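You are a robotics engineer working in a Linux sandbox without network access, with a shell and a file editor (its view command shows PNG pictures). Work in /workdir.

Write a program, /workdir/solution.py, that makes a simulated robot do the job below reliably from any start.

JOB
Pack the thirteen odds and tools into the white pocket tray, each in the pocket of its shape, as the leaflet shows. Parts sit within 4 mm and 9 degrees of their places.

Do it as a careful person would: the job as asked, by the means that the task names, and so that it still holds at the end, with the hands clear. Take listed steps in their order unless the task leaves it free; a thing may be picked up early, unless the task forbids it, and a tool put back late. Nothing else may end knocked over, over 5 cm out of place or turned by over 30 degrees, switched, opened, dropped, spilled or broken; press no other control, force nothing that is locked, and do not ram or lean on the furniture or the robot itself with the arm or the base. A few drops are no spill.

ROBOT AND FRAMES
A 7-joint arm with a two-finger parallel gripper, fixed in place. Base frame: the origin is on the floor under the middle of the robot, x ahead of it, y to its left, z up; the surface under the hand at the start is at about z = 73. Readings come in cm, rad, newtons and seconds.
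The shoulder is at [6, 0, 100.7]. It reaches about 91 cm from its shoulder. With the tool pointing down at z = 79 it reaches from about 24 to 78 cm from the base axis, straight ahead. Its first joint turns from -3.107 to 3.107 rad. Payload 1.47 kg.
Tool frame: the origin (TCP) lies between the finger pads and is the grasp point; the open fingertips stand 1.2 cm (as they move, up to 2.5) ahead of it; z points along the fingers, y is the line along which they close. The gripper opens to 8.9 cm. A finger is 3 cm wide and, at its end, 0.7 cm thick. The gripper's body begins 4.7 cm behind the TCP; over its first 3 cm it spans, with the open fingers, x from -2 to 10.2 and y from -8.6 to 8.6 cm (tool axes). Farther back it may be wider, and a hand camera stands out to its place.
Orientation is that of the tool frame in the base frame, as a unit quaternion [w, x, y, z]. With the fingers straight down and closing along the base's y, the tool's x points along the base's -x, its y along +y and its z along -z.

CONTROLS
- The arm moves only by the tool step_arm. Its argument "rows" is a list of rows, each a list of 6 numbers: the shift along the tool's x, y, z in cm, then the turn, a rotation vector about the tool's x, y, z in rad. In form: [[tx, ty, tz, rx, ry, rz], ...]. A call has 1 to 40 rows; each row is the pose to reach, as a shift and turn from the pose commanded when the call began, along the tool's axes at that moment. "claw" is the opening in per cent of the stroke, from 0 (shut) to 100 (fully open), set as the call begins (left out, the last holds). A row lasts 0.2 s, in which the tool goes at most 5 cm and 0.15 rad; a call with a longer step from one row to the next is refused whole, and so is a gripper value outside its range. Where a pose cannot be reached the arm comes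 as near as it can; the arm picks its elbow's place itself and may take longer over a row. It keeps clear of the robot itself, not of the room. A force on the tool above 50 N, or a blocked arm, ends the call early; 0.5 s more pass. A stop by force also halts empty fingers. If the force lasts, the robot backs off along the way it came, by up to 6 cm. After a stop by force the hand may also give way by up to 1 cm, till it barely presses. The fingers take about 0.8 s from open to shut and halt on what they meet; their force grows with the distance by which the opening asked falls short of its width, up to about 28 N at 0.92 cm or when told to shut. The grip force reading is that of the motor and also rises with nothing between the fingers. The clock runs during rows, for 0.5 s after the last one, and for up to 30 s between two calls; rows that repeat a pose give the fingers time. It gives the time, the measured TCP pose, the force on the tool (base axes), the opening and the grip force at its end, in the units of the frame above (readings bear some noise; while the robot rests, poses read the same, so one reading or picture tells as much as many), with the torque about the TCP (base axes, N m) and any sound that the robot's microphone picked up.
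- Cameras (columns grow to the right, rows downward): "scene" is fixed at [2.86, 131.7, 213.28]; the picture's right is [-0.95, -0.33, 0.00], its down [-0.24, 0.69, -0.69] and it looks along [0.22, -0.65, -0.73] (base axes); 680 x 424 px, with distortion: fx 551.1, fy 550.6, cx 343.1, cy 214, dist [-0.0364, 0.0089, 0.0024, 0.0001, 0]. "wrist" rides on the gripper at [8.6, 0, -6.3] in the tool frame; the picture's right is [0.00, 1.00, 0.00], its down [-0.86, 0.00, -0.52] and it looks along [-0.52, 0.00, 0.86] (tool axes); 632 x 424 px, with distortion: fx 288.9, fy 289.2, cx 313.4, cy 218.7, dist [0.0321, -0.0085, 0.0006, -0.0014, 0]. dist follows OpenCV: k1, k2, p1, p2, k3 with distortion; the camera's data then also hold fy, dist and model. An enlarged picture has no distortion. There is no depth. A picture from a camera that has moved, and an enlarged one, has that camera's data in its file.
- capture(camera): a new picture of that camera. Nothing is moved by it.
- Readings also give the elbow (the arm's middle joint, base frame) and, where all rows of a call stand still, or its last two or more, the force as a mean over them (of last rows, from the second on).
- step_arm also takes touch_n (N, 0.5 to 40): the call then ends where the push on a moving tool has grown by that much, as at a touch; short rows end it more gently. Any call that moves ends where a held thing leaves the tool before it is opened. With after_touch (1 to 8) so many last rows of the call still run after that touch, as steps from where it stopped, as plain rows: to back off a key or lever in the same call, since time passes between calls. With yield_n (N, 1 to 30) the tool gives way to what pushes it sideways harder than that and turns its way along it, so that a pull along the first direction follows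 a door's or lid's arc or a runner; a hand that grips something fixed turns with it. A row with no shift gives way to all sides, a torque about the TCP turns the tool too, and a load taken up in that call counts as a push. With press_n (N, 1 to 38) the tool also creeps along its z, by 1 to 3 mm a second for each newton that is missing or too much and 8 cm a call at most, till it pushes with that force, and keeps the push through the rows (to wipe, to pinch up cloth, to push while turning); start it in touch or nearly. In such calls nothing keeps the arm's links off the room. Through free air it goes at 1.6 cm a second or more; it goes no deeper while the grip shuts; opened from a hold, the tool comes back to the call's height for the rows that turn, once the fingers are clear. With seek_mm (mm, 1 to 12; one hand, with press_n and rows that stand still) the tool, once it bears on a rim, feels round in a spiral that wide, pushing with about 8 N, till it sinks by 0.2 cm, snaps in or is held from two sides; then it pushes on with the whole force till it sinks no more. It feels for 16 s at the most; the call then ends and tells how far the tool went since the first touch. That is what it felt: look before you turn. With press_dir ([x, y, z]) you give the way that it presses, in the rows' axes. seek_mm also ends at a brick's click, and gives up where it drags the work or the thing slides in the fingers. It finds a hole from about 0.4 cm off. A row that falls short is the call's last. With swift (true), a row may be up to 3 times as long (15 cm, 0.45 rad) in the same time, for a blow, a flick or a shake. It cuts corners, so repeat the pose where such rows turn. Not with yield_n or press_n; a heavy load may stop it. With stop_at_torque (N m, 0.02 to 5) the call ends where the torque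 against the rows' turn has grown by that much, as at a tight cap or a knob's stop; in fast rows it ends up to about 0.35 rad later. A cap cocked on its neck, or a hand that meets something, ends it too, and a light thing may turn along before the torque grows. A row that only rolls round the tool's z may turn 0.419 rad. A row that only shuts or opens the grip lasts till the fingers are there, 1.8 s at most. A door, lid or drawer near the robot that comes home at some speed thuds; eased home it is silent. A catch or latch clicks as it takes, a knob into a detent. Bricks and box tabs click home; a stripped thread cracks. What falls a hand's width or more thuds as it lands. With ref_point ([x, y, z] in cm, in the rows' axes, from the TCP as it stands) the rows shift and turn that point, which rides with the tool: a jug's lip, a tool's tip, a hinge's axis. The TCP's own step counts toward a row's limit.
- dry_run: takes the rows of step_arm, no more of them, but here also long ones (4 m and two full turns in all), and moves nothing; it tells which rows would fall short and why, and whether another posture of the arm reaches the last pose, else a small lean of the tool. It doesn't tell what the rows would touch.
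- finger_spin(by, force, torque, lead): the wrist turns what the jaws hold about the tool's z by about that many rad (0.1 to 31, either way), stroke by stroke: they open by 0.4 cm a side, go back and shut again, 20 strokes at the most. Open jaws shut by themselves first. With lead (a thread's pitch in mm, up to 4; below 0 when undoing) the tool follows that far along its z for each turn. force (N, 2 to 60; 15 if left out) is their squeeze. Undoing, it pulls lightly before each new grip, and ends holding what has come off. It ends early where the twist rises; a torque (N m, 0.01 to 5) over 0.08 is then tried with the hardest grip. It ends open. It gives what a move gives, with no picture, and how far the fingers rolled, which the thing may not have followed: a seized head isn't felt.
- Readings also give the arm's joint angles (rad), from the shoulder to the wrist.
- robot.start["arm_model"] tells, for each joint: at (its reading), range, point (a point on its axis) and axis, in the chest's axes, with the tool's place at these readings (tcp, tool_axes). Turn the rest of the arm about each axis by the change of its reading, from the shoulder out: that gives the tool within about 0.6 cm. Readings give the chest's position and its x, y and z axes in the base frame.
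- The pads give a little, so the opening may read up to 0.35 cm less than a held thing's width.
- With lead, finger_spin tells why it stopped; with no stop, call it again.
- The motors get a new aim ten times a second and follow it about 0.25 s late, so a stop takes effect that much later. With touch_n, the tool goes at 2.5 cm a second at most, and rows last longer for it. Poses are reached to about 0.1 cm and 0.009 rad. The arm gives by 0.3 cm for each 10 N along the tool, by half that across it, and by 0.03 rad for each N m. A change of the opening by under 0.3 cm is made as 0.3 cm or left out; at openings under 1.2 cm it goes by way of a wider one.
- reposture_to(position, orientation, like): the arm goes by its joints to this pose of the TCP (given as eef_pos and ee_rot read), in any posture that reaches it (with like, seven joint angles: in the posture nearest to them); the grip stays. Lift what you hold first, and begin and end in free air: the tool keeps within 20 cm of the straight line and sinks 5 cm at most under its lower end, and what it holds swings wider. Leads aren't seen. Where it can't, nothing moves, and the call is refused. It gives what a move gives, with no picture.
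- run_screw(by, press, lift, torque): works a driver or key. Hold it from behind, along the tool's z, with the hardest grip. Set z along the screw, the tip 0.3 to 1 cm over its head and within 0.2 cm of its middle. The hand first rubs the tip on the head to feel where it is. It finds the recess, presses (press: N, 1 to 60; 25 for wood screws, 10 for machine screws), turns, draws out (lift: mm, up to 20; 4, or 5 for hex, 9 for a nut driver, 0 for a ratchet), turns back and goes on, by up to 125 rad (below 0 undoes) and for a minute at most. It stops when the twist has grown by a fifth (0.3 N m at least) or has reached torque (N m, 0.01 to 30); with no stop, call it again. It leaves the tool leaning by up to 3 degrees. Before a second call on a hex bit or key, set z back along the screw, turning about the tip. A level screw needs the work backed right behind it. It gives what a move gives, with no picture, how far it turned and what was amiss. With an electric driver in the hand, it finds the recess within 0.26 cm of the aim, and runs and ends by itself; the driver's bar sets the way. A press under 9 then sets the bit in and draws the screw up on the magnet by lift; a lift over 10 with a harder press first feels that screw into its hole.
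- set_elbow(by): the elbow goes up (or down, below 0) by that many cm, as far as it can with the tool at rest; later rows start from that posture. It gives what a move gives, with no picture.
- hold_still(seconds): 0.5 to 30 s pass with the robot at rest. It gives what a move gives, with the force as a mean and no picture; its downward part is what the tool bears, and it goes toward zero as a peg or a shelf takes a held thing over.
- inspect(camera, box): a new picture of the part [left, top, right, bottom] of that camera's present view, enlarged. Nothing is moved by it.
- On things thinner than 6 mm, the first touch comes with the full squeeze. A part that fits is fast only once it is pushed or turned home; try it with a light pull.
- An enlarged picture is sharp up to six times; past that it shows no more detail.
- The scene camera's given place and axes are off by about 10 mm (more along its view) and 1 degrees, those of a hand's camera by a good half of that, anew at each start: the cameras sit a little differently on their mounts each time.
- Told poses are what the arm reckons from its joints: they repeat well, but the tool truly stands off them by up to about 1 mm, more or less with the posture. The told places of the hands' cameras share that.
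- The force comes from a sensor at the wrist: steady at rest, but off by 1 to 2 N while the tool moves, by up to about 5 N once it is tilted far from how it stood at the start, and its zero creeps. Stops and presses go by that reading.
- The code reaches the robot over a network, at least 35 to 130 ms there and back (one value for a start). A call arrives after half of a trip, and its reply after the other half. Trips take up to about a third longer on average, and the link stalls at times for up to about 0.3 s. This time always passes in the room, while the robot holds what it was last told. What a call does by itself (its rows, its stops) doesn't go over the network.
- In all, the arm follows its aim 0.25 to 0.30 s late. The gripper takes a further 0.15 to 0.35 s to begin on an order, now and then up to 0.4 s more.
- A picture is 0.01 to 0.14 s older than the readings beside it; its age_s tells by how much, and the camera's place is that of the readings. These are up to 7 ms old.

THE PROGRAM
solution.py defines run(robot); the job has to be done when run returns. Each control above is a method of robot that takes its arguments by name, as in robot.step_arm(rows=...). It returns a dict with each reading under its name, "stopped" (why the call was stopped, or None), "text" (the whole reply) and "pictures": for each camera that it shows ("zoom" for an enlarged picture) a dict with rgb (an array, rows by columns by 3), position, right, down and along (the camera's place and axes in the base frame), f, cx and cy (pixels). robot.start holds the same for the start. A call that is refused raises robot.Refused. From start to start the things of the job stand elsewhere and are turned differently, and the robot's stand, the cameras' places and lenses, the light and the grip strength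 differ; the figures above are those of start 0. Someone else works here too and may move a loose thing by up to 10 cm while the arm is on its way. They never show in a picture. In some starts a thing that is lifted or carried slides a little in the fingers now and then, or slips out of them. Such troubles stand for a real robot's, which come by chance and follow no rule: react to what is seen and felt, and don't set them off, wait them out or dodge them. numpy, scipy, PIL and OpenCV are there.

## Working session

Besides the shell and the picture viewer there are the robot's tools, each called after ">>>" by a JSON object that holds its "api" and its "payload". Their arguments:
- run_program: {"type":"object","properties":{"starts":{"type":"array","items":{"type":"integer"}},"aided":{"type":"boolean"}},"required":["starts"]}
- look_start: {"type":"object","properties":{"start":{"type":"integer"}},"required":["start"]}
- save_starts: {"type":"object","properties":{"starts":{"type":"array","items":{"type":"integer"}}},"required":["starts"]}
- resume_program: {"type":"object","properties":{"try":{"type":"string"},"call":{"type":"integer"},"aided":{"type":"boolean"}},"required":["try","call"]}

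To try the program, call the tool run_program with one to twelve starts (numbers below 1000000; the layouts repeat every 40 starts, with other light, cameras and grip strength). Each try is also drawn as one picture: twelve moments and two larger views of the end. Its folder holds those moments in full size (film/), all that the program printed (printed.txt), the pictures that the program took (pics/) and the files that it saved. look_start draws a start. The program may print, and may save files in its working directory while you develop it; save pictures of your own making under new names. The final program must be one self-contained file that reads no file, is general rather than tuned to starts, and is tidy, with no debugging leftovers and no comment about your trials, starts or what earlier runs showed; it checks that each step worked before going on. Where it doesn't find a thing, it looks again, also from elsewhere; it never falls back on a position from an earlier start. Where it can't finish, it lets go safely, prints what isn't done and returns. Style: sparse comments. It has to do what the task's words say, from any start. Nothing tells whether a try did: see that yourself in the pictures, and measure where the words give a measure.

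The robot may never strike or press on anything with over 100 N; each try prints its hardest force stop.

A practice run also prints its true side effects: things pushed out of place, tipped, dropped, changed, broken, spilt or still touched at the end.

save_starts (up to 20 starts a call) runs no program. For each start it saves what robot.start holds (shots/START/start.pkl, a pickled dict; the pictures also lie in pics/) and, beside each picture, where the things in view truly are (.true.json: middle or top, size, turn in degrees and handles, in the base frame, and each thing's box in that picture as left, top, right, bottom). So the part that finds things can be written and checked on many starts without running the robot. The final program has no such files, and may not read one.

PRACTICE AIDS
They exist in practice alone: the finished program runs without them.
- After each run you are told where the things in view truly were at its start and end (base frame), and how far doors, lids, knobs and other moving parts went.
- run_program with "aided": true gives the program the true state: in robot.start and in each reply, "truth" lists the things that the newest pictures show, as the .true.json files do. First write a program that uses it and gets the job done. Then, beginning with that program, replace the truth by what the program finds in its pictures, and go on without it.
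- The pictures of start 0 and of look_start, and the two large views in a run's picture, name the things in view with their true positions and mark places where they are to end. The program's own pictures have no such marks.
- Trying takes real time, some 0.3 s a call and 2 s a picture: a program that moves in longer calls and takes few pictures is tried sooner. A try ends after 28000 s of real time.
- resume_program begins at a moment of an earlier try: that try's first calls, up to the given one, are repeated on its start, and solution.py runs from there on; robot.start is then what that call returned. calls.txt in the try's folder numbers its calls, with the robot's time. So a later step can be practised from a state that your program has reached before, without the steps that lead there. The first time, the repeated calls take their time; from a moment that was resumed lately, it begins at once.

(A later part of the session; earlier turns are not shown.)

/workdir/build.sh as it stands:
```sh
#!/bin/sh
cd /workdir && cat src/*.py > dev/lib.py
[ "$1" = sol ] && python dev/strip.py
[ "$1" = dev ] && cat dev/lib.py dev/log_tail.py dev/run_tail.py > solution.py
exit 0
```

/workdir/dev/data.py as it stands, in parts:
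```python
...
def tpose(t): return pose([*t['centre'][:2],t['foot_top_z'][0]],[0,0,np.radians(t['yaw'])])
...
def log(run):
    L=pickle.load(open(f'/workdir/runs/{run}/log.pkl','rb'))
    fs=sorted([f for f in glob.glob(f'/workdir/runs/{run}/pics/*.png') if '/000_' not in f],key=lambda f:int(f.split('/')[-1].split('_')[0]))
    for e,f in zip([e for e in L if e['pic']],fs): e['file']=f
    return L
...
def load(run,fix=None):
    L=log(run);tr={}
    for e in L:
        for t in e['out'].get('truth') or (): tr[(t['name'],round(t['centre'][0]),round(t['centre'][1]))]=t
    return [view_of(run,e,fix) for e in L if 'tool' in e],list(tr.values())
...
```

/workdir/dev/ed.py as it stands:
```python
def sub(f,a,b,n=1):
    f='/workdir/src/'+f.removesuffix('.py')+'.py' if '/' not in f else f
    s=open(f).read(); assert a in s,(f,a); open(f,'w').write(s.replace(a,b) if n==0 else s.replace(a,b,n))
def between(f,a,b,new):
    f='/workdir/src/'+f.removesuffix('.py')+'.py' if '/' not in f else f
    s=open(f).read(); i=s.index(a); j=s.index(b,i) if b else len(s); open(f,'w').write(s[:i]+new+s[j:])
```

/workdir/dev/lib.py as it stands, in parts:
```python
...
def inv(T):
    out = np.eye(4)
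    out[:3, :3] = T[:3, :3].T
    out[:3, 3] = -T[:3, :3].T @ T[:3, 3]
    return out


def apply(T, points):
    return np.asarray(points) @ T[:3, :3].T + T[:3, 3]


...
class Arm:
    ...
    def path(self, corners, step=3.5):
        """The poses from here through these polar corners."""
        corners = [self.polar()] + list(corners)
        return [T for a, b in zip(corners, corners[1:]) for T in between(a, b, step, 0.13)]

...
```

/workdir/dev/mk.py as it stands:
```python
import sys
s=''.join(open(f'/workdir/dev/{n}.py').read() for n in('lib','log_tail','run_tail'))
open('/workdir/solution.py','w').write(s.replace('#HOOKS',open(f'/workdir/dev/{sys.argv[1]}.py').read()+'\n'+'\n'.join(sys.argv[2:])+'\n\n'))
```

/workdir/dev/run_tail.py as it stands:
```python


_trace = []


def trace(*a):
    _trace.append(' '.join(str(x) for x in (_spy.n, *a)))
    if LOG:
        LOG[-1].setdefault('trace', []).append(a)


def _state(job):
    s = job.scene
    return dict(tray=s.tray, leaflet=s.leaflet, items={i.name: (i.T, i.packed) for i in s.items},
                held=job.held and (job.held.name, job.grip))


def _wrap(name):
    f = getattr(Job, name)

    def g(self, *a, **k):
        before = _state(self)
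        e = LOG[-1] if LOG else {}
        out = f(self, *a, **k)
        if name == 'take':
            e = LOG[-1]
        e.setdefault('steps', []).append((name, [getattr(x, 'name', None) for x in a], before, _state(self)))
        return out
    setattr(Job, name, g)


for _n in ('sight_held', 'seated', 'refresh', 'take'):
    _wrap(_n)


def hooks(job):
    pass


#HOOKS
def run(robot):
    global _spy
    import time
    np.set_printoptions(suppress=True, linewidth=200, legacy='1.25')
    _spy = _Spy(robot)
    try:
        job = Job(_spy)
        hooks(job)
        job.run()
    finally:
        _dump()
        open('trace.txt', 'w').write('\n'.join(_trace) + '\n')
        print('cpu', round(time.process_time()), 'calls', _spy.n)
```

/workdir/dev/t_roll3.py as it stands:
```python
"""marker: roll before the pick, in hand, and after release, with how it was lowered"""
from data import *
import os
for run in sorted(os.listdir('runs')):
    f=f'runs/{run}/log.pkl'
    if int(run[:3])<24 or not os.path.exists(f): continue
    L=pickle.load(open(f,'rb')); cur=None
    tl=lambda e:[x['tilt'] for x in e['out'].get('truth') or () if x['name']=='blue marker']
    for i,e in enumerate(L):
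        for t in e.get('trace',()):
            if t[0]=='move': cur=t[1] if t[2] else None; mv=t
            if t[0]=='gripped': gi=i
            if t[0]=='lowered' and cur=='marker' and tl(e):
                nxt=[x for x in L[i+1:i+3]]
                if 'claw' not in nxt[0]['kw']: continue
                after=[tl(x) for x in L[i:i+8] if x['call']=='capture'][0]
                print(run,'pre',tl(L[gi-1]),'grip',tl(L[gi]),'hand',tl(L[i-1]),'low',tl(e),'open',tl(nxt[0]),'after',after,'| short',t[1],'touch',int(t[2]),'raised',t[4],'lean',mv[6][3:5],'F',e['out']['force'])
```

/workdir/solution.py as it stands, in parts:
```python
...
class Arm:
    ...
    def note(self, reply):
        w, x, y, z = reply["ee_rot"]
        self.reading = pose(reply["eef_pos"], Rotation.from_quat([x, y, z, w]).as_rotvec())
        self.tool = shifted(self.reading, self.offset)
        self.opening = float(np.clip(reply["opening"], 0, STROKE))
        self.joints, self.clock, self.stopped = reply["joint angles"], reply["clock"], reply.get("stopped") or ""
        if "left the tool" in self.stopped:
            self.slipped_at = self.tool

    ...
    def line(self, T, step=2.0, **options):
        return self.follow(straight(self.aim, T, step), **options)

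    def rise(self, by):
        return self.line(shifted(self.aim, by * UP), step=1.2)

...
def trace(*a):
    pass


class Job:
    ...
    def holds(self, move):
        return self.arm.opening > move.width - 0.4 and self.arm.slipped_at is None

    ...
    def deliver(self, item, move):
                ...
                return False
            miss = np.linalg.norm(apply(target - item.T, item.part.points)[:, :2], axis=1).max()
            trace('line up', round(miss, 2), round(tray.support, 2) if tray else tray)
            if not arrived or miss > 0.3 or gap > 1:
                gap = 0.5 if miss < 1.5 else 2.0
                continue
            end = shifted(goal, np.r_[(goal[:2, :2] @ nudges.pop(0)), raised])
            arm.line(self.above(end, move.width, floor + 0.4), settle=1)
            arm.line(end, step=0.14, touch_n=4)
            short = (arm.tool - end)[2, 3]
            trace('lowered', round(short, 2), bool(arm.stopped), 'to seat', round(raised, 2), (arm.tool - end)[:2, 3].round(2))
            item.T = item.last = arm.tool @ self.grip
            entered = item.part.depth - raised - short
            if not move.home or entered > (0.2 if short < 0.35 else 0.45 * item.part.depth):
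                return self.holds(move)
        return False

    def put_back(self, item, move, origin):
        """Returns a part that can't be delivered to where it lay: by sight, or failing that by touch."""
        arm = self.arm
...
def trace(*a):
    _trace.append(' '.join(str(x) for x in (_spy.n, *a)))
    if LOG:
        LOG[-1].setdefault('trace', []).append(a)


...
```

>>> {"api": "run_program", "payload": {"starts": [340,141,303,28,65,118,150,102,107,64,115,216], "aided": true}}

```text
start 340: the program ran to its end; ended at 134 s after 76 calls; force stops 0; side effects: none; picture: runs/058_start340/film.png
truly, at the start (base frame, cm): white pocket tray middle [50.6, 35.0, 74.1], turned -45.0 degrees; green screwdriver middle [25.1, 59.0, 74.2], turned 53.0 degrees; short red brush middle [54.5, 7.9, 73.9], turned 114.0 degrees; blue marker middle [38.1, 70.5, 74.0], turned -143.0 degrees; porcelain fuse holder middle [70.7, 6.7, 74.2], turned 61.0 degrees; orange timer middle [64.9, -1.9, 74.5], turned 121.0 degrees; round black buzzer middle [73.0, 21.9, 74.0], turned 90.0 degrees; white phone charger middle [25.8, 42.0, 74.4], turned 15.0 degrees; yellow transformer middle [62.0, 15.2, 74.8], turned -159.0 degrees; dark red scent bottle middle [52.0, 54.1, 76.4], turned -88.0 degrees; teal block battery middle [31.5, 53.7, 75.4], turned 30.0 degrees; tall blue capacitor middle [28.8, 34.7, 75.1], turned -170.0 degrees; tall blue capacitor middle [36.0, 23.2, 75.1], turned 108.0 degrees; round silver motor middle [17.5, 48.2, 75.6], turned 29.0 degrees; stub aerial middle [10.3, 62.6, 76.5], turned -45.0 degrees; brass thumb nut middle [-0.4, 64.7, 73.7], turned -45.0 degrees
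truly, at the end (base frame, cm): white pocket tray middle [50.6, 35.0, 74.1], turned -45.0 degrees; green screwdriver middle [25.1, 59.0, 74.2], turned 53.0 degrees; short red brush middle [54.5, 7.9, 73.9], turned 114.0 degrees; blue marker middle [42.4, 37.4, 75.3], turned -45.0 degrees; porcelain fuse holder middle [70.7, 6.7, 74.2], turned 61.0 degrees; orange timer middle [64.9, -1.9, 74.5], turned 121.0 degrees; round black buzzer middle [73.0, 21.9, 74.0], turned 90.0 degrees; white phone charger middle [25.8, 42.0, 74.4], turned 15.0 degrees; yellow transformer middle [62.0, 15.2, 74.8], turned -159.0 degrees; dark red scent bottle middle [52.0, 54.1, 76.4], turned -88.0 degrees; teal block battery middle [31.5, 53.7, 75.4], turned 30.0 degrees; tall blue capacitor middle [28.8, 34.7, 75.1], turned -170.0 degrees; tall blue capacitor middle [36.0, 23.2, 75.1], turned 108.0 degrees; round silver motor middle [17.5, 48.2, 75.6], turned 29.0 degrees; leaflet middle [79.9, 53.2, 86.3], turned -37.0 degrees; stub aerial middle [10.3, 62.6, 76.5], turned -45.0 degrees
Not done: screwdriver, brush, fuse holder, timer, buzzer, charger, transformer, bottle, battery, first capacitor, second capacitor, motor
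cpu 29 calls 76

start 141: the program ran to its end; ended at 124 s after 74 calls; force stops 0; side effects: none; picture: runs/058_start141/film.png
truly, at the start (base frame, cm): white pocket tray middle [39.9, 38.4, 74.1], turned -41.0 degrees; green screwdriver middle [20.3, 68.9, 74.2], turned -143.0 degrees; short red brush middle [61.4, 16.2, 73.9], turned -24.0 degrees; blue marker middle [36.3, 64.9, 74.0], turned -50.0 degrees; porcelain fuse holder middle [30.3, 23.3, 74.2], turned -66.0 degrees; orange timer middle [65.2, 30.5, 74.5], turned -26.0 degrees; round black buzzer middle [53.2, 49.0, 74.0], turned -177.0 degrees; white phone charger middle [3.2, 52.7, 74.4], turned -126.0 degrees; yellow transformer middle [51.1, 16.2, 74.8], turned -71.0 degrees; dark red scent bottle middle [36.1, 74.8, 76.4], turned 49.0 degrees; teal block battery middle [12.9, 60.0, 75.4], turned 62.0 degrees; tall blue capacitor middle [21.5, 33.0, 75.1], turned -34.0 degrees; tall blue capacitor middle [59.1, 41.6, 75.1], turned 167.0 degrees; round silver motor middle [16.0, 39.9, 75.6], turned 110.0 degrees; stub aerial middle [-0.4, 66.1, 76.5], turned -45.0 degrees
truly, at the end (base frame, cm): white pocket tray middle [39.9, 38.4, 74.1], turned -41.0 degrees; green screwdriver middle [20.3, 68.9, 74.2], turned -143.0 degrees; short red brush middle [61.4, 16.2, 73.9], turned -24.0 degrees; blue marker middle [31.7, 40.3, 75.3], turned -41.0 degrees; porcelain fuse holder middle [30.3, 23.3, 74.2], turned -66.0 degrees; orange timer middle [65.2, 30.5, 74.5], turned -26.0 degrees; round black buzzer middle [53.2, 49.0, 74.0], turned -177.0 degrees; white phone charger middle [3.2, 52.7, 74.4], turned -126.0 degrees; yellow transformer middle [51.1, 16.2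, 74.8], turned -71.0 degrees; teal block battery middle [12.9, 60.0, 75.4], turned 62.0 degrees; tall blue capacitor middle [21.5, 33.0, 75.1], turned -34.0 degrees; tall blue capacitor middle [59.1, 41.6, 75.1], turned 167.0 degrees; round silver motor middle [16.0, 39.9, 75.6], turned 110.0 degrees; leaflet middle [62.5, 63.7, 86.3], turned -51.0 degrees; stub aerial middle [-0.4, 66.1, 76.5], turned -45.0 degrees
Not done: screwdriver, brush, fuse holder, timer, buzzer, charger, transformer, bottle, battery, first capacitor, second capacitor, motor
cpu 29 calls 74

start 303: the program ran to its end; ended at 100 s after 52 calls; force stops 0; side effects: none; picture: runs/058_start303/film.png
truly, at the start (base frame, cm): white pocket tray middle [52.8, 26.0, 74.1], turned -44.0 degrees; green screwdriver middle [30.3, 37.3, 74.2], turned 49.0 degrees; short red brush middle [79.5, 16.9, 73.9], turned 112.0 degrees; blue marker middle [42.2, 51.8, 74.0], turned 24.0 degrees; porcelain fuse holder middle [74.3, 4.8, 74.2], turned 35.0 degrees; orange timer middle [64.2, 1.6, 74.5], turned 84.0 degrees; round black buzzer middle [65.3, -11.8, 74.0], turned -166.0 degrees; white phone charger middle [16.9, 44.2, 74.4], turned 5.0 degrees; yellow transformer middle [70.1, 13.7, 74.8], turned 108.0 degrees; dark red scent bottle middle [62.9, 37.5, 76.4], turned 115.0 degrees; teal block battery middle [44.6, 8.8, 75.4], turned -144.0 degrees; tall blue capacitor middle [19.9, 35.1, 75.1], turned 5.0 degrees; tall blue capacitor middle [73.8, -3.8, 75.1], turned -109.0 degrees; round silver motor middle [31.5, 21.9, 75.6], turned -150.0 degrees; stub aerial middle [13.8, 52.0, 76.5], turned -45.0 degrees; radio front shell middle [21.6, 66.8, 75.2], turned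 -45.0 degrees
truly, at the end (base frame, cm): white pocket tray middle [52.8, 26.0, 74.1], turned -44.0 degrees; green screwdriver middle [30.3, 37.3, 74.2], turned 49.0 degrees; short red brush middle [79.5, 16.9, 73.9], turned 112.0 degrees; blue marker middle [44.7, 28.4, 75.3], turned -44.0 degrees; porcelain fuse holder middle [74.3, 4.8, 74.2], turned 35.0 degrees; orange timer middle [64.2, 1.6, 74.5], turned 84.0 degrees; round black buzzer middle [65.3, -11.8, 74.0], turned -166.0 degrees; white phone charger middle [16.9, 44.2, 74.4], turned 5.0 degrees; yellow transformer middle [70.1, 13.7, 74.8], turned 108.0 degrees; dark red scent bottle middle [62.9, 37.5, 76.4], turned 115.0 degrees; teal block battery middle [44.6, 8.8, 75.4], turned -144.0 degrees; tall blue capacitor middle [19.9, 35.1, 75.1], turned 5.0 degrees; tall blue capacitor middle [73.8, -3.8, 75.1], turned -109.0 degrees; round silver motor middle [31.5, 21.9, 75.6], turned -150.0 degrees; leaflet middle [75.7, 49.3, 86.3], turned -54.0 degrees; stub aerial middle [13.8, 52.0, 76.5], turned -45.0 degrees
Not done: screwdriver, brush, fuse holder, timer, buzzer, charger, transformer, bottle, battery, first capacitor, second capacitor, motor
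cpu 28 calls 52

start 28: the program ran to its end; ended at 127 s after 77 calls; force stops 0; side effects: none; picture: runs/058_start28/film.png
truly, at the start (base frame, cm): white pocket tray middle [44.7, 26.4, 74.1], turned -45.0 degrees; short red brush middle [59.1, 35.5, 73.9], turned -52.0 degrees; blue marker middle [41.9, 62.4, 74.0], turned -74.0 degrees; porcelain fuse holder middle [35.7, 9.2, 74.2], turned 125.0 degrees; orange timer middle [68.8, 20.9, 74.5], turned 130.0 degrees; round black buzzer middle [58.2, -6.7, 74.0], turned -42.0 degrees; white phone charger middle [20.2, 36.1, 74.4], turned -2.0 degrees; yellow transformer middle [50.4, -1.1, 74.8], turned -144.0 degrees; dark red scent bottle middle [20.9, 25.3, 76.4], turned -14.0 degrees; teal block battery middle [14.8, 41.2, 75.4], turned 9.0 degrees; tall blue capacitor middle [63.0, -2.4, 75.1], turned 139.0 degrees; round silver motor middle [6.9, 41.3, 75.6], turned 69.0 degrees
truly, at the end (base frame, cm): white pocket tray middle [44.7, 26.4, 74.1], turned -45.0 degrees; green screwdriver middle [25.7, 44.1, 74.2], turned -57.0 degrees; short red brush middle [59.1, 35.5, 73.9], turned -52.0 degrees; blue marker middle [36.6, 28.9, 75.3], turned -45.0 degrees; porcelain fuse holder middle [35.7, 9.2, 74.2], turned 125.0 degrees; orange timer middle [68.8, 20.9, 74.5], turned 130.0 degrees; round black buzzer middle [58.2, -6.7, 74.0], turned -42.0 degrees; white phone charger middle [20.2, 36.1, 74.4], turned -2.0 degrees; yellow transformer middle [50.4, -1.1, 74.8], turned -144.0 degrees; dark red scent bottle middle [20.9, 25.3, 76.4], turned -14.0 degrees; teal block battery middle [14.8, 41.2, 75.4], turned 9.0 degrees; tall blue capacitor middle [8.5, 51.4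, 75.1], turned -66.0 degrees; tall blue capacitor middle [63.0, -2.4, 75.1], turned 139.0 degrees; round silver motor middle [6.9, 41.3, 75.6], turned 69.0 degrees; leaflet middle [69.4, 46.8, 86.3], turned -42.0 degrees
Not done: screwdriver, brush, fuse holder, timer, buzzer, charger, transformer, bottle, battery, first capacitor, second capacitor, motor
cpu 29 calls 77

start 65: the program ran to its end; ended at 97 s after 52 calls; force stops 0; side effects: none; picture: runs/058_start65/film.png
truly, at the start (base frame, cm): white pocket tray middle [51.8, 22.5, 74.1], turned -40.0 degrees; green screwdriver middle [33.5, 43.9, 74.2], turned 47.0 degrees; short red brush middle [64.9, -12.4, 73.9], turned 113.0 degrees; blue marker middle [43.7, 51.6, 74.0], turned -50.0 degrees; porcelain fuse holder middle [64.4, 1.2, 74.2], turned 162.0 degrees; orange timer middle [75.0, 10.4, 74.5], turned 21.0 degrees; round black buzzer middle [83.1, 20.0, 74.0], turned -152.0 degrees; white phone charger middle [21.2, 33.6, 74.4], turned -82.0 degrees; yellow transformer middle [38.9, 10.0, 74.8], turned 16.0 degrees; dark red scent bottle middle [11.0, 36.5, 76.4], turned 132.0 degrees; teal block battery middle [30.8, 20.6, 75.4], turned -156.0 degrees; tall blue capacitor middle [55.3, 40.6, 75.1], turned -123.0 degrees; tall blue capacitor middle [73.9, -1.1, 75.1], turned 102.0 degrees; round silver motor middle [29.3, 32.0, 75.6], turned -36.0 degrees; leaflet middle [72.0, 45.8, 86.3], turned -40.0 degrees
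truly, at the end (base frame, cm): white pocket tray middle [51.8, 22.5, 74.1], turned -40.0 degrees; green screwdriver middle [33.5, 43.9, 74.2], turned 47.0 degrees; short red brush middle [64.9, -12.4, 73.9], turned 113.0 degrees; blue marker middle [43.6, 24.3, 75.3], turned -40.0 degrees; porcelain fuse holder middle [64.4, 1.2, 74.2], turned 162.0 degrees; orange timer middle [75.0, 10.4, 74.5], turned 21.0 degrees; round black buzzer middle [83.1, 20.0, 74.0], turned -152.0 degrees; white phone charger middle [21.2, 33.6, 74.4], turned -82.0 degrees; yellow transformer middle [38.9, 10.0, 74.8], turned 16.0 degrees; dark red scent bottle middle [11.0, 36.5, 76.4], turned 132.0 degrees; teal block battery middle [30.8, 20.6, 75.4], turned -156.0 degrees; tall blue capacitor middle [55.3, 40.6, 75.1], turned -123.0 degrees; tall blue capacitor middle [73.9, -1.1, 75.1], turned 102.0 degrees; round silver motor middle [29.3, 32.0, 75.6], turned -36.0 degrees; leaflet middle [72.0, 45.8, 86.3], turned -40.0 degrees; stub aerial middle [10.3, 48.4, 76.5], turned -45.0 degrees
Not done: screwdriver, brush, fuse holder, timer, buzzer, charger, transformer, bottle, battery, first capacitor, second capacitor, motor
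cpu 29 calls 52

start 118: the program ran to its end; ended at 99 s after 54 calls; force stops 0; side effects: none; picture: runs/058_start118/film.png
truly, at the start (base frame, cm): white pocket tray middle [48.5, -7.4, 74.1], turned -89.0 degrees; green screwdriver middle [63.6, 31.2, 74.2], turned 7.0 degrees; short red brush middle [40.6, -29.9, 73.9], turned 163.0 degrees; blue marker middle [63.2, 22.0, 74.0], turned -21.0 degrees; porcelain fuse holder middle [26.5, -37.6, 74.2], turned 27.0 degrees; orange timer middle [59.5, -29.1, 74.5], turned 60.0 degrees; round black buzzer middle [42.9, -40.9, 74.0], turned 37.0 degrees; white phone charger middle [29.0, 27.6, 74.4], turned 38.0 degrees; yellow transformer middle [25.0, -24.1, 74.8], turned -111.0 degrees; dark red scent bottle middle [34.7, 18.5, 76.4], turned -34.0 degrees; teal block battery middle [41.0, 13.5, 75.4], turned -35.0 degrees; tall blue capacitor middle [45.9, 13.4, 75.1], turned 150.0 degrees; tall blue capacitor middle [33.4, -7.8, 75.1], turned 124.0 degrees; round silver motor middle [29.4, -0.8, 75.6], turned -17.0 degrees; leaflet middle [77.7, -7.6, 86.3], turned -96.0 degrees
truly, at the end (base frame, cm): white pocket tray middle [48.5, -7.4, 74.1], turned -89.0 degrees; green screwdriver middle [63.6, 31.2, 74.2], turned 7.0 degrees; short red brush middle [40.6, -29.9, 73.9], turned 163.0 degrees; blue marker middle [44.4, 0.0, 75.3], turned -88.0 degrees; orange timer middle [59.5, -29.1, 74.5], turned 60.0 degrees; round black buzzer middle [42.9, -40.9, 74.0], turned 37.0 degrees; white phone charger middle [29.0, 27.6, 74.4], turned 38.0 degrees; yellow transformer middle [25.0, -24.1, 74.8], turned -111.0 degrees; dark red scent bottle middle [34.7, 18.5, 76.4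], turned -34.0 degrees; teal block battery middle [41.0, 13.5, 75.4], turned -35.0 degrees; tall blue capacitor middle [45.9, 13.4, 75.1], turned 150.0 degrees; tall blue capacitor middle [33.4, -7.8, 75.1], turned 124.0 degrees; round silver motor middle [29.4, -0.8, 75.6], turned -17.0 degrees; leaflet middle [77.7, -7.6, 86.3], turned -96.0 degrees
Not done: screwdriver, brush, fuse holder, timer, buzzer, charger, transformer, bottle, battery, first capacitor, second capacitor, motor
cpu 28 calls 54

start 150: the program ran to its end; ended at 98 s after 54 calls; force stops 0; side effects: none; picture: runs/058_start150/film.png
truly, at the start (base frame, cm): white pocket tray middle [48.1, 25.1, 74.1], turned -43.0 degrees; green screwdriver middle [34.5, 53.3, 74.2], turned 52.0 degrees; short red brush middle [77.2, 20.8, 73.9], turned 179.0 degrees; blue marker middle [30.6, 16.2, 74.0], turned -29.0 degrees; porcelain fuse holder middle [71.3, -3.2, 74.2], turned 130.0 degrees; orange timer middle [66.4, 14.4, 74.5], turned 28.0 degrees; round black buzzer middle [40.2, 9.4, 74.0], turned -76.0 degrees; white phone charger middle [14.3, 47.8, 74.4], turned -13.0 degrees; yellow transformer middle [66.9, 28.2, 74.8], turned 50.0 degrees; dark red scent bottle middle [40.7, 46.3, 76.4], turned -167.0 degrees; teal block battery middle [27.6, 39.2, 75.4], turned -148.0 degrees; tall blue capacitor middle [63.5, 33.1, 75.1], turned -178.0 degrees; tall blue capacitor middle [72.0, 11.3, 75.1], turned -135.0 degrees; round silver motor middle [17.3, 38.0, 75.6], turned -59.0 degrees
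truly, at the end (base frame, cm): white pocket tray middle [48.1, 25.1, 74.1], turned -43.0 degrees; green screwdriver middle [34.5, 53.3, 74.2], turned 52.0 degrees; blue marker middle [39.9, 27.3, 75.3], turned -44.0 degrees; porcelain fuse holder middle [71.3, -3.2, 74.2], turned 130.0 degrees; orange timer middle [66.4, 14.4, 74.5], turned 28.0 degrees; round black buzzer middle [40.2, 9.4, 74.0], turned -76.0 degrees; white phone charger middle [14.3, 47.8, 74.4], turned -13.0 degrees; yellow transformer middle [66.9, 28.2, 74.8], turned 50.0 degrees; dark red scent bottle middle [40.7, 46.3, 76.4], turned -167.0 degrees; teal block battery middle [27.6, 39.2, 75.4], turned -148.0 degrees; tall blue capacitor middle [63.5, 33.1, 75.1], turned -178.0 degrees; tall blue capacitor middle [72.0, 11.3, 75.1], turned -135.0 degrees; round silver motor middle [17.3, 38.0, 75.6], turned -59.0 degrees; leaflet middle [65.4, 51.4, 86.3], turned -45.0 degrees; stub aerial middle [6.7, 52.0, 76.5], turned -45.0 degrees
Not done: screwdriver, brush, fuse holder, timer, buzzer, charger, transformer, bottle, battery, first capacitor, second capacitor, motor
cpu 28 calls 54

start 102: the program ran to its end; ended at 101 s after 52 calls; force stops 0; side effects: none; picture: runs/058_start102/film.png
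truly, at the start (base frame, cm): white pocket tray middle [44.7, -10.5, 74.1], turned -90.0 degrees; green screwdriver middle [54.2, 25.3, 74.2], turned -178.0 degrees; short red brush middle [38.7, -47.0, 73.9], turned -3.0 degrees; blue marker middle [47.9, 12.7, 74.0], turned -157.0 degrees; porcelain fuse holder middle [45.2, -38.3, 74.2], turned 92.0 degrees; orange timer middle [32.5, -38.0, 74.5], turned -133.0 degrees; round black buzzer middle [58.0, -35.1, 74.0], turned -2.0 degrees; white phone charger middle [33.8, 15.6, 74.4], turned -67.0 degrees; yellow transformer middle [59.2, -46.2, 74.8], turned -36.0 degrees; dark red scent bottle middle [60.7, 3.1, 76.4], turned 145.0 degrees; teal block battery middle [47.0, 20.2, 75.4], turned 177.0 degrees; tall blue capacitor middle [61.3, -12.2, 75.1], turned -79.0 degrees; tall blue capacitor middle [27.5, -27.0, 75.1], turned 8.0 degrees; round silver motor middle [27.6, -8.7, 75.6], turned 34.0 degrees; peg tin middle [52.5, -64.0, 75.0], turned -90.0 degrees
truly, at the end (base frame, cm): white pocket tray middle [44.9, -10.6, 74.1], turned -91.0 degrees; green screwdriver middle [54.2, 25.3, 74.2], turned -178.0 degrees; short red brush middle [38.7, -47.0, 73.9], turned -3.0 degrees; blue marker middle [41.0, -3.0, 75.3], turned -90.0 degrees; porcelain fuse holder middle [45.2, -38.3, 74.2], turned 92.0 degrees; orange timer middle [32.5, -38.0, 74.5], turned -133.0 degrees; white phone charger middle [33.8, 15.6, 74.4], turned -67.0 degrees; yellow transformer middle [59.2, -46.2, 74.8], turned -36.0 degrees; dark red scent bottle middle [60.7, 3.1, 76.4], turned 145.0 degrees; teal block battery middle [47.0, 20.2, 75.4], turned 177.0 degrees; tall blue capacitor middle [61.3, -12.2, 75.1], turned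 -79.0 degrees; tall blue capacitor middle [27.5, -27.0, 75.1], turned 8.0 degrees; round silver motor middle [27.6, -8.7, 75.6], turned 34.0 degrees; leaflet middle [81.0, -8.7, 86.3], turned -88.0 degrees
Not done: screwdriver, brush, fuse holder, timer, buzzer, charger, transformer, bottle, battery, first capacitor, second capacitor, motor
cpu 28 calls 52

start 107: the program ran to its end; ended at 104 s after 54 calls; force stops 0; side effects: none; picture: runs/058_start107/film.png
truly, at the start (base frame, cm): white pocket tray middle [49.4, 30.9, 74.1], turned -45.0 degrees; green screwdriver middle [38.8, 60.0, 74.2], turned 125.0 degrees; short red brush middle [77.4, 7.3, 73.9], turned 57.0 degrees; blue marker middle [22.7, 35.9, 74.0], turned -143.0 degrees; porcelain fuse holder middle [68.9, 16.4, 74.2], turned 86.0 degrees; orange timer middle [64.9, 8.8, 74.5], turned -138.0 degrees; round black buzzer middle [78.7, 24.2, 74.0], turned 67.0 degrees; white phone charger middle [10.3, 43.5, 74.4], turned -106.0 degrees; yellow transformer middle [69.5, 33.4, 74.8], turned 98.0 degrees; dark red scent bottle middle [14.7, 38.0, 76.4], turned -160.0 degrees; teal block battery middle [23.4, 49.9, 75.4], turned -130.0 degrees; tall blue capacitor middle [40.2, 50.8, 75.1], turned 132.0 degrees; tall blue capacitor middle [68.0, -6.4, 75.1], turned 117.0 degrees; round silver motor middle [35.7, 18.3, 75.6], turned 31.0 degrees
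truly, at the end (base frame, cm): white pocket tray middle [49.4, 30.9, 74.1], turned -45.0 degrees; green screwdriver middle [38.8, 60.0, 74.2], turned 125.0 degrees; short red brush middle [77.4, 7.3, 73.9], turned 57.0 degrees; blue marker middle [41.3, 33.3, 75.3], turned -45.0 degrees; porcelain fuse holder middle [68.9, 16.4, 74.2], turned 86.0 degrees; orange timer middle [64.9, 8.8, 74.5], turned -138.0 degrees; white phone charger middle [10.3, 43.5, 74.4], turned -106.0 degrees; yellow transformer middle [69.5, 33.4, 74.8], turned 98.0 degrees; dark red scent bottle middle [14.7, 38.0, 76.4], turned -160.0 degrees; teal block battery middle [23.4, 49.9, 75.4], turned -130.0 degrees; tall blue capacitor middle [40.2, 50.8, 75.1], turned 132.0 degrees; tall blue capacitor middle [68.0, -6.4, 75.1], turned 117.0 degrees; round silver motor middle [35.7, 18.3, 75.6], turned 31.0 degrees; leaflet middle [74.1, 51.6, 86.3], turned -41.0 degrees; stub aerial middle [10.3, 55.5, 76.5], turned -45.0 degrees; radio front shell middle [18.0, 70.4, 75.2], turned -45.0 degrees
Not done: screwdriver, brush, fuse holder, timer, buzzer, charger, transformer, bottle, battery, first capacitor, second capacitor, motor
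cpu 28 calls 54

start 64: the program ran to its end; ended at 128 s after 73 calls; force stops 0; side effects: none; picture: runs/058_start64/film.png
truly, at the start (base frame, cm): white pocket tray middle [54.6, 32.3, 74.1], turned 136.0 degrees; green screwdriver middle [28.8, 64.4, 74.2], turned -130.0 degrees; short red brush middle [73.6, 10.8, 73.9], turned 83.0 degrees; blue marker middle [15.9, 49.9, 74.0], turned 150.0 degrees; porcelain fuse holder middle [64.5, 5.9, 74.2], turned -32.0 degrees; orange timer middle [51.8, 5.5, 74.5], turned 117.0 degrees; round black buzzer middle [46.9, 12.4, 74.0], turned -57.0 degrees; white phone charger middle [35.1, 59.2, 74.4], turned 165.0 degrees; yellow transformer middle [33.2, 20.3, 74.8], turned 81.0 degrees; dark red scent bottle middle [29.7, 34.2, 76.4], turned 156.0 degrees; teal block battery middle [24.6, 29.0, 75.4], turned 152.0 degrees; tall blue capacitor middle [42.0, 51.4, 75.1], turned -87.0 degrees; tall blue capacitor middle [74.7, 24.4, 75.1], turned 29.0 degrees; round silver motor middle [28.4, 46.8, 75.6], turned 83.0 degrees
truly, at the end (base frame, cm): white pocket tray middle [54.7, 32.3, 74.1], turned 136.0 degrees; green screwdriver middle [28.8, 64.4, 74.2], turned -130.0 degrees; short red brush middle [73.6, 10.8, 73.9], turned 83.0 degrees; blue marker middle [62.8, 30.0, 75.3], turned 136.0 degrees; porcelain fuse holder middle [64.5, 5.9, 74.2], turned -32.0 degrees; orange timer middle [51.8, 5.5, 74.5], turned 117.0 degrees; round black buzzer middle [46.9, 12.4, 74.0], turned -57.0 degrees; white phone charger middle [35.1, 59.2, 74.4], turned 165.0 degrees; yellow transformer middle [33.2, 20.3, 74.8], turned 81.0 degrees; dark red scent bottle middle [29.7, 34.2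, 76.4], turned 156.0 degrees; teal block battery middle [24.6, 29.0, 75.4], turned 152.0 degrees; tall blue capacitor middle [42.0, 51.4, 75.1], turned -87.0 degrees; tall blue capacitor middle [74.7, 24.4, 75.1], turned 29.0 degrees; round silver motor middle [28.4, 46.8, 75.6], turned 83.0 degrees; leaflet middle [70.8, 51.5, 86.3], turned -46.0 degrees; peg tin middle [89.4, -1.1, 75.0], turned -45.0 degrees
Not done: screwdriver, brush, fuse holder, timer, buzzer, charger, transformer, bottle, battery, first capacitor, second capacitor, motor
cpu 30 calls 73

start 115: the program ran to its end; ended at 108 s after 54 calls; force stops 0; side effects: none; picture: runs/058_start115/film.png
truly, at the start (base frame, cm): white pocket tray middle [55.9, 7.3, 74.1], turned -83.0 degrees; green screwdriver middle [43.5, 45.1, 74.2], turned -111.0 degrees; short red brush middle [49.6, -20.4, 73.9], turned 105.0 degrees; blue marker middle [52.8, 42.4, 74.0], turned 114.0 degrees; porcelain fuse holder middle [37.6, 4.4, 74.2], turned 71.0 degrees; orange timer middle [40.1, -20.5, 74.5], turned 43.0 degrees; round black buzzer middle [60.6, -16.2, 74.0], turned -175.0 degrees; white phone charger middle [38.0, 13.8, 74.4], turned 122.0 degrees; yellow transformer middle [42.2, -28.1, 74.8], turned -19.0 degrees; dark red scent bottle middle [56.6, 32.1, 76.4], turned 86.0 degrees; teal block battery middle [40.4, 32.6, 75.4], turned -23.0 degrees; tall blue capacitor middle [72.2, 11.0, 75.1], turned -106.0 degrees; tall blue capacitor middle [65.9, -21.7, 75.1], turned 156.0 degrees; round silver motor middle [61.0, 42.8, 75.6], turned -159.0 degrees
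truly, at the end (base frame, cm): white pocket tray middle [55.9, 7.3, 74.1], turned -83.0 degrees; green screwdriver middle [43.5, 45.1, 74.2], turned -111.0 degrees; short red brush middle [49.6, -20.4, 73.9], turned 105.0 degrees; blue marker middle [51.0, 14.1, 75.3], turned -83.0 degrees; porcelain fuse holder middle [37.6, 4.4, 74.2], turned 71.0 degrees; orange timer middle [40.1, -20.5, 74.5], turned 43.0 degrees; round black buzzer middle [60.6, -16.2, 74.0], turned -175.0 degrees; white phone charger middle [38.0, 13.8, 74.4], turned 122.0 degrees; yellow transformer middle [42.2, -28.1, 74.8], turned -19.0 degrees; dark red scent bottle middle [56.6, 32.1, 76.4], turned 86.0 degrees; teal block battery middle [40.4, 32.6, 75.4], turned -23.0 degrees; tall blue capacitor middle [72.2, 11.0, 75.1], turned -106.0 degrees; round silver motor middle [61.0, 42.8, 75.6], turned -159.0 degrees; leaflet middle [88.6, -0.2, 86.3], turned -95.0 degrees; stub aerial middle [46.5, 57.0, 76.5], turned -90.0 degrees
Not done: screwdriver, brush, fuse holder, timer, buzzer, charger, transformer, bottle, battery, first capacitor, second capacitor, motor
cpu 28 calls 54

start 216: the program ran to its end; ended at 107 s after 52 calls; force stops 0; side effects: none; picture: runs/058_start216/film.png
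truly, at the start (base frame, cm): white pocket tray middle [42.4, 32.0, 74.1], turned -124.0 degrees; green screwdriver middle [31.9, 62.4, 74.2], turned 17.0 degrees; short red brush middle [85.5, 19.0, 73.9], turned -122.0 degrees; blue marker middle [55.4, 48.4, 74.0], turned 138.0 degrees; porcelain fuse holder middle [68.3, 1.2, 74.2], turned -119.0 degrees; orange timer middle [63.6, 11.6, 74.5], turned -30.0 degrees; round black buzzer middle [66.1, 20.2, 74.0], turned -121.0 degrees; white phone charger middle [26.1, 41.0, 74.4], turned -38.0 degrees; yellow transformer middle [50.1, 8.8, 74.8], turned 7.0 degrees; dark red scent bottle middle [13.8, 52.1, 76.4], turned -110.0 degrees; teal block battery middle [34.3, 49.2, 75.4], turned 115.0 degrees; tall blue capacitor middle [15.2, 41.2, 75.1], turned 114.0 degrees; tall blue capacitor middle [58.3, 15.6, 75.1], turned -36.0 degrees; round silver motor middle [19.4, 34.1, 75.6], turned 83.0 degrees
truly, at the end (base frame, cm): white pocket tray middle [42.4, 32.0, 74.1], turned -124.0 degrees; green screwdriver middle [31.9, 62.4, 74.2], turned 17.0 degrees; blue marker middle [43.2, 40.5, 75.3], turned -124.0 degrees; porcelain fuse holder middle [68.3, 1.2, 74.2], turned -119.0 degrees; orange timer middle [63.6, 11.6, 74.5], turned -30.0 degrees; round black buzzer middle [66.1, 20.2, 74.0], turned -121.0 degrees; white phone charger middle [26.1, 41.0, 74.4], turned -38.0 degrees; yellow transformer middle [50.1, 8.8, 74.8], turned 7.0 degrees; dark red scent bottle middle [13.8, 52.1, 76.4], turned -110.0 degrees; teal block battery middle [34.3, 49.2, 75.4], turned 115.0 degrees; tall blue capacitor middle [15.2, 41.2, 75.1], turned 114.0 degrees; tall blue capacitor middle [58.3, 15.6, 75.1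], turned -36.0 degrees; round silver motor middle [19.4, 34.1, 75.6], turned 83.0 degrees; leaflet middle [71.2, 54.2, 86.3], turned -51.0 degrees
Not done: screwdriver, brush, fuse holder, timer, buzzer, charger, transformer, bottle, battery, first capacitor, second capacitor, motor
cpu 28 calls 52
```

```bash
cd /workdir && PYTHONPATH=dev python dev/t_roll3.py | grep ^058; for s in 340 141 28 64; do echo == $s; grep -E ' move | lowered|slipped' runs/058_start$s/trace.txt | cut -c1-200; done
```

```text
== 340
29 move marker True 12.7 (0.35, 0) [ 1.14 77.37 76.36 -0.04 -0.25 -0.14] [ 0.8  52.18 77.6   0.25 -0.    1.55]
30 move marker False 6.1 (0, 0) [ 1.14 76.98 76.18 -0.24 -0.44 -0.5 ] [ 1.05 69.56 76.18  0.48 -0.13  1.31]
49 lowered 0.05 False to seat -0.1 [0.01 0.06]
53 move marker True 5.4 (0, 0) [ 1.05 69.72 76.28 -0.    0.    1.3 ] [ 0.8  52.19 77.57 -0.    0.01  1.56]
70 lowered -0.03 False to seat 0.1 [0.03 0.01]
== 141
29 move marker True 7.8 (0, 0) [ 1.14 71.8  76.41  0.23 -0.11  1.13] [ 1.01 47.91 77.67  0.25 -0.04  1.42]
30 move marker False 3.3 (0, 0) [ 1.13 71.61 76.13  0.23 -0.11  1.13] [ 1.28 58.75 76.15  0.23 -0.1   1.14]
47 lowered 0.05 False to seat -0.1 [0.05 0.04]
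51 move marker True 4.3 (0, 0) [ 1.29 58.92 76.35 -0.    0.    1.14] [ 1.01 47.88 77.64  0.   -0.    1.42]
68 lowered 0.05 False to seat 0.11 [ 0.01 -0.01]
== 28
32 move marker True 7.1 (0, 0) [ 1.05 72.   76.48  0.18 -0.17  0.8 ] [ 0.76 42.04 77.73  0.24  0.01  1.6 ]
33 move marker False 2.8 (0, 0) [ 1.05 71.69 76.2   0.18 -0.17  0.8 ] [ 1.08 60.55 76.21  0.23 -0.07  1.28]
50 lowered 0.09 False to seat -0.1 [0.04 0.07]
54 move marker True 4.3 (0, 0) [ 1.08 60.71 76.45  0.    0.    1.29] [ 0.75 42.05 77.7   0.    0.    1.61]
71 lowered 0.06 False to seat 0.07 [0.02 0.08]
== 64
29 move marker True 4.3 (0, 0) [ 1.38 50.79 76.3  -0.    0.    1.24] [ 0.48 64.08 77.55  0.    0.    1.88]
43 slipped marker
50 move marker True 4.5 (0, 0) [ 1.3  48.77 76.29  0.   -0.    1.31] [ 0.48 64.11 77.55  0.    0.    1.88]
67 lowered 0.05 False to seat -0.01 [0.07 0.09]Traceback (most recent call last):
  File "/workdir/dev/t_roll3.py", line 2, in <module>
    from data import *
  File "/workdir/dev/data.py", line 2, in <module>
    from lib import *
  File "/workdir/dev/lib.py", line 6, in <module>
    import cv2
ModuleNotFoundError: No module named 'cv2'
```

```bash
cd /workdir && python dev/t_roll3.py | grep ^058
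```

```text
058_start102 pre [0] grip [0] hand [0] low [0] open [9] after [9] | short 0.07 touch 0 raised 0.05 lean [-0. -0.] F [-0.3, 0.0, 2.6]
058_start107 pre [0] grip [0] hand [1] low [1] open [0] after [0] | short 0.01 touch 0 raised 0.08 lean [0. 0.] F [-0.1, 0.0, 1.3]
058_start115 pre [0] grip [0] hand [1] low [1] open [0] after [0] | short -0.02 touch 0 raised 0.06 lean [-0.  0.] F [-0.2, -0.8, 0.1]
058_start118 pre [0] grip [0] hand [1] low [1] open [0] after [0] | short 0.07 touch 0 raised 0.14 lean [0. 0.] F [-0.2, 0.4, 0.1]
058_start141 pre [0] grip [0] hand [1] low [1] open [0] after [0] | short 0.05 touch 0 raised 0.11 lean [ 0. -0.] F [-0.1, 0.3, -0.1]
058_start150 pre [0] grip [0] hand [1] low [1] open [0] after [0] | short -0.0 touch 0 raised 0.06 lean [0. 0.] F [0.2, 0.0, 0.1]
058_start216 pre [0] grip [0] hand [0] low [0] open [0] after [0] | short 0.07 touch 0 raised 0.03 lean [ 0. -0.] F [0.0, 0.1, -0.2]
058_start28 pre [0] grip [0] hand [1] low [1] open [0] after [0] | short 0.06 touch 0 raised 0.07 lean [0. 0.] F [0.2, 0.0, 0.2]
058_start303 pre [0] grip [0] hand [0] low [0] open [0] after [0] | short 0.05 touch 0 raised 0.09 lean [-0. -0.] F [0.1, -0.6, -0.1]
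058_start340 pre [0] grip [0] hand [3] low [3] open [0] after [0] | short -0.03 touch 0 raised 0.1 lean [-0.    0.01] F [0.1, -0.1, -0.4]
058_start64 pre [1] grip [1] hand [1] low [1] open [0] after [0] | short 0.05 touch 0 raised -0.01 lean [0. 0.] F [-0.3, -0.3, 2.2]
058_start65 pre [0] grip [0] hand [0] low [0] open [8] after [8] | short 0.03 touch 0 raised 0.18 lean [0.01 0.  ] F [0.2, -0.4, 1.5]
```

```bash
cd /workdir && cat > dev/t_roll4.py <<'E'
from data import *
import os,sys
rows=[]
for run in sorted(os.listdir('runs')):
    f=f'runs/{run}/log.pkl'
    if int(run[:3])<24 or not os.path.exists(f): continue
    L=pickle.load(open(f,'rb')); cur=None
    get=lambda e,n:[x for x in e['out'].get('truth') or () if n in x['name']]
    for i,e in enumerate(L):
        for t in e.get('trace',()):
            if t[0]=='move': cur=t[1] if t[2] else None; mv=t
            if t[0]=='lowered' and cur=='marker' and get(e,'marker') and get(e,'tray'):
                n=L[i+1]
                if 'claw' not in n['kw']: continue
                a=[x for x in L[i:i+8] if x['call']=='capture'][0]
                if not get(a,'tray') or not get(a,'marker'): continue
                def rel(e):
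                    T=tpose(get(e,'tray')[0]); m=get(e,'marker')[0]
                    return apply(inv(T),np.array(m['centre']))-(-7.5,-4,0), m['yaw']-get(e,'tray')[0]['yaw'], m['tilt']
                b,c=rel(e),rel(a)
                if b[2]>4: continue
                T=tpose(get(e,'tray')[0])
                w,x,y,z=e['out']['ee_rot'];R=Rotation.from_quat([x,y,z,w]).as_matrix()
                rows.append((c[2],run,b[0].round(2),(b[1]+180)%360-180,c[0].round(2),'open',e['out']['opening'],'lean',R[2,:2].round(3),'F',(T[:3,:3].T@e['out']['force']).round(1), 'r',t[4]))
rows.sort(key=lambda r:-r[0])
for r in rows[:34]: print(*r)
E
python dev/t_roll4.py
```

```text
13 042_start64 [0.01 0.1  2.5 ] 0.0 [-0.07 -0.11  2.3 ] open 1.85 lean [-0.     0.004] F [0.  0.1 0. ] r 0.2
12 039_start150 [0.08 0.08 2.5 ] 0.0 [-0.   -0.12  2.3 ] open 1.82 lean [0.003 0.003] F [-0.1  0.   0.2] r 0.19
10 032_start65 [-0.02  0.04  2.5 ] 0.0 [-0.    0.18  2.3 ] open 1.84 lean [ 0.007 -0.005] F [ 0.2  0.1 -0.1] r 0.26
10 041_start102 [0.1 0.1 2.5] 0.0 [ 0.1 -0.1  2.3] open 1.85 lean [-0.007 -0.004] F [-0.1  0.4  0.1] r 0.21
10 057_start340 [ 0.08 -0.03  2.6 ] 0.0 [-0.07  0.11  2.3 ] open 1.85 lean [ 0.244 -0.009] F [0.3 0.4 0.7] r 0.37
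9 038_start141 [-0.01 -0.01  2.6 ] 0.0 [-0.07  0.21  2.3 ] open 1.83 lean [0.243 0.001] F [-0.5  0.4  0.1] r 0.45
9 048_start141 [0.06 0.05 2.6 ] 0.0 [0.07 0.2  2.3 ] open 1.83 lean [0.248 0.006] F [-0.4  0.5  0.4] r 0.42
9 056_start340 [ 0.08 -0.03  2.7 ] 0.0 [0.08 0.11 2.3 ] open 1.85 lean [0.243 0.   ] F [-0.6  0.4  2.7] r 0.31
9 058_start102 [0.1 0.1 2.4] 0.0 [-0.03 -0.03  2.3 ] open 1.85 lean [-0.003  0.   ] F [-0.  -0.3  2.6] r 0.05
8 042_start107 [ 0.08 -0.03  2.5 ] 0.0 [ 0.08 -0.03  2.3 ] open 1.85 lean [0.004 0.005] F [-0.4 -0.1  0. ] r 0.2
8 058_start65 [0.13 0.03 2.4 ] 0.0 [0.06 0.11 2.3 ] open 1.84 lean [0.01  0.003] F [ 0.4 -0.2  1.5] r 0.18
6 033_start118 [-0.07  0.03  2.5 ] 1.0 [-0.07  0.13  2.3 ] open 1.84 lean [0.011 0.009] F [-0.8  0.1  0.3] r 0.23
5 049_start28 [ 0.08 -0.03  2.8 ] 0.0 [ 0.  -0.1  2.3] open 1.85 lean [ 0.251 -0.004] F [-0.   0.3 -0.6] r 0.53
3 044_start301 [0.06 0.05 2.6 ] 0.0 [ 0.06 -0.09  2.3 ] open 1.83 lean [0.251 0.001] F [0.  0.  0.2] r 0.38
2 049_start157 [ 0.07 -0.07  2.5 ] 0.0 [ 0.07 -0.07  2.3 ] open 1.84 lean [-0.009 -0.   ] F [-0.1 -0.2  0. ] r 0.17
1 041_start103 [0.01 0.1  2.5 ] 0.0 [-0.07  0.03  2.3 ] open 1.84 lean [-0.002  0.001] F [-0.4  0.1 -0.4] r 0.19
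1 043_start115 [ 0.14 -0.13  2.6 ] 1.0 [ 0.04 -0.12  2.3 ] open 1.85 lean [-0.011 -0.006] F [ 0.1 -0.1  0.5] r 0.26
0 024_start19 [0.06 0.06 2.4 ] 0.0 [-0.04  0.06  2.3 ] open 1.83 lean [-0.004 -0.001] F [ 0.5 -0.4  0.1] r 0.14
0 024_start20 [0.   0.04 2.4 ] 0.0 [0.   0.04 2.3 ] open 1.85 lean [-0.007  0.003] F [ 0.1 -0.3  0.1] r 0.17
0 024_start29 [-0.01 -0.07  2.4 ] 0.0 [-0.01 -0.07  2.3 ] open 1.84 lean [ 0.002 -0.001] F [0.5 0.2 0.3] r 0.23
0 024_start30 [0.08 0.08 2.5 ] 0.0 [0.08 0.08 2.3 ] open 1.83 lean [0.007 0.001] F [0.  0.1 0.2] r 0.2
0 024_start33 [0.07 0.08 2.5 ] 0.0 [0.07 0.08 2.3 ] open 1.84 lean [-0.012 -0.007] F [-0.1 -0.2 -0.1] r 0.23
0 024_start39 [0.   0.04 2.5 ] 0.0 [0.   0.04 2.3 ] open 1.84 lean [-0.005 -0.002] F [ 0.1 -0.1  0.1] r 0.2
0 028_start91 [ 0.07 -0.07  2.4 ] 1.0 [-0.01 -0.    2.3 ] open 1.85 lean [-0.009 -0.   ] F [ 0.2  0.1 -0.4] r 0.14
0 032_start62 [-0.   0.1  2.4] 0.0 [-0.   0.   2.3] open 1.85 lean [0.    0.003] F [0.  0.3 0.3] r 0.23
0 032_start64 [-0.14  0.1   2.3 ] 0.0 [-0.06  0.17  2.3 ] open 1.85 lean [0.008 0.003] F [-0.1  0.3  2. ] r -0.03
0 032_start72 [ 0.02 -0.05  2.4 ] 1.0 [ 0.02 -0.05  2.3 ] open 1.83 lean [-0.001 -0.002] F [ 0.   1.  -0.3] r 0.18
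0 032_start74 [0.02 0.08 2.4 ] 0.0 [0.02 0.08 2.3 ] open 1.85 lean [-0.003  0.   ] F [-0.1  0.3  0. ] r 0.12
0 033_start100 [0.   0.04 2.4 ] 0.0 [ 0.08 -0.03  2.3 ] open 1.84 lean [-0.004 -0.009] F [-0.1 -0.3 -0.3] r 0.14
0 033_start102 [0.1 0.1 2.4] 0.0 [0.1 0.1 2.3] open 1.85 lean [-0.01  -0.004] F [-0.2  0.4  0.5] r 0.17
0 033_start103 [0.01 0.1  2.4 ] 0.0 [0.01 0.1  2.3 ] open 1.84 lean [-0.001  0.003] F [-0.4  0.1 -0.4] r 0.18
0 033_start107 [ 0.08 -0.03  2.5 ] 1.0 [-0.07 -0.03  2.3 ] open 1.85 lean [0.003 0.001] F [-0.1  0.1 -0.1] r 0.19
0 033_start115 [-0.06 -0.11  2.5 ] 1.0 [-0.06 -0.11  2.3 ] open 1.85 lean [0.003 0.   ] F [ 0.6 -0.2  0.2] r 0.2
0 033_start117 [0.13 0.   2.4 ] 0.0 [0.13 0.   2.3 ] open 1.83 lean [-0.008 -0.008] F [0.1 0.  0. ] r 0.15
```

```bash
cd /workdir && python - <<'E'
import sys; sys.path.insert(0,'dev')
from ed import *
sub('d_arm','''        self.joints, self.clock, self.stopped =''','''        self.push = reply["force"][2]
        self.joints, self.clock, self.stopped =''')
sub('f_job','''            arm.line(end, step=0.14, touch_n=4)
''','''            free = arm.push
            arm.line(end, step=0.14, touch_n=4)
''')
sub('f_job','''(0.2 if short < 0.35 else 0.45 * item.part.depth):
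                return self.holds(move)
''','''(0.2 if short < 0.35 else 0.45 * item.part.depth):
                if move.home and raised > -0.1 and arm.push > free + 0.9:
                    trace('ease', round(arm.push - free, 1))
                    arm.rise(0.03 * (arm.push - free + 1))  # fingertips that bear on the tray drag it as they open
                return self.holds(move)
''')
E
./build.sh && python dev/mk.py x_marker && python -c "import ast;ast.parse(open('solution.py').read())"; awk 'length>122' src/*.py | grep -v trace
```

```text
(no output)
```

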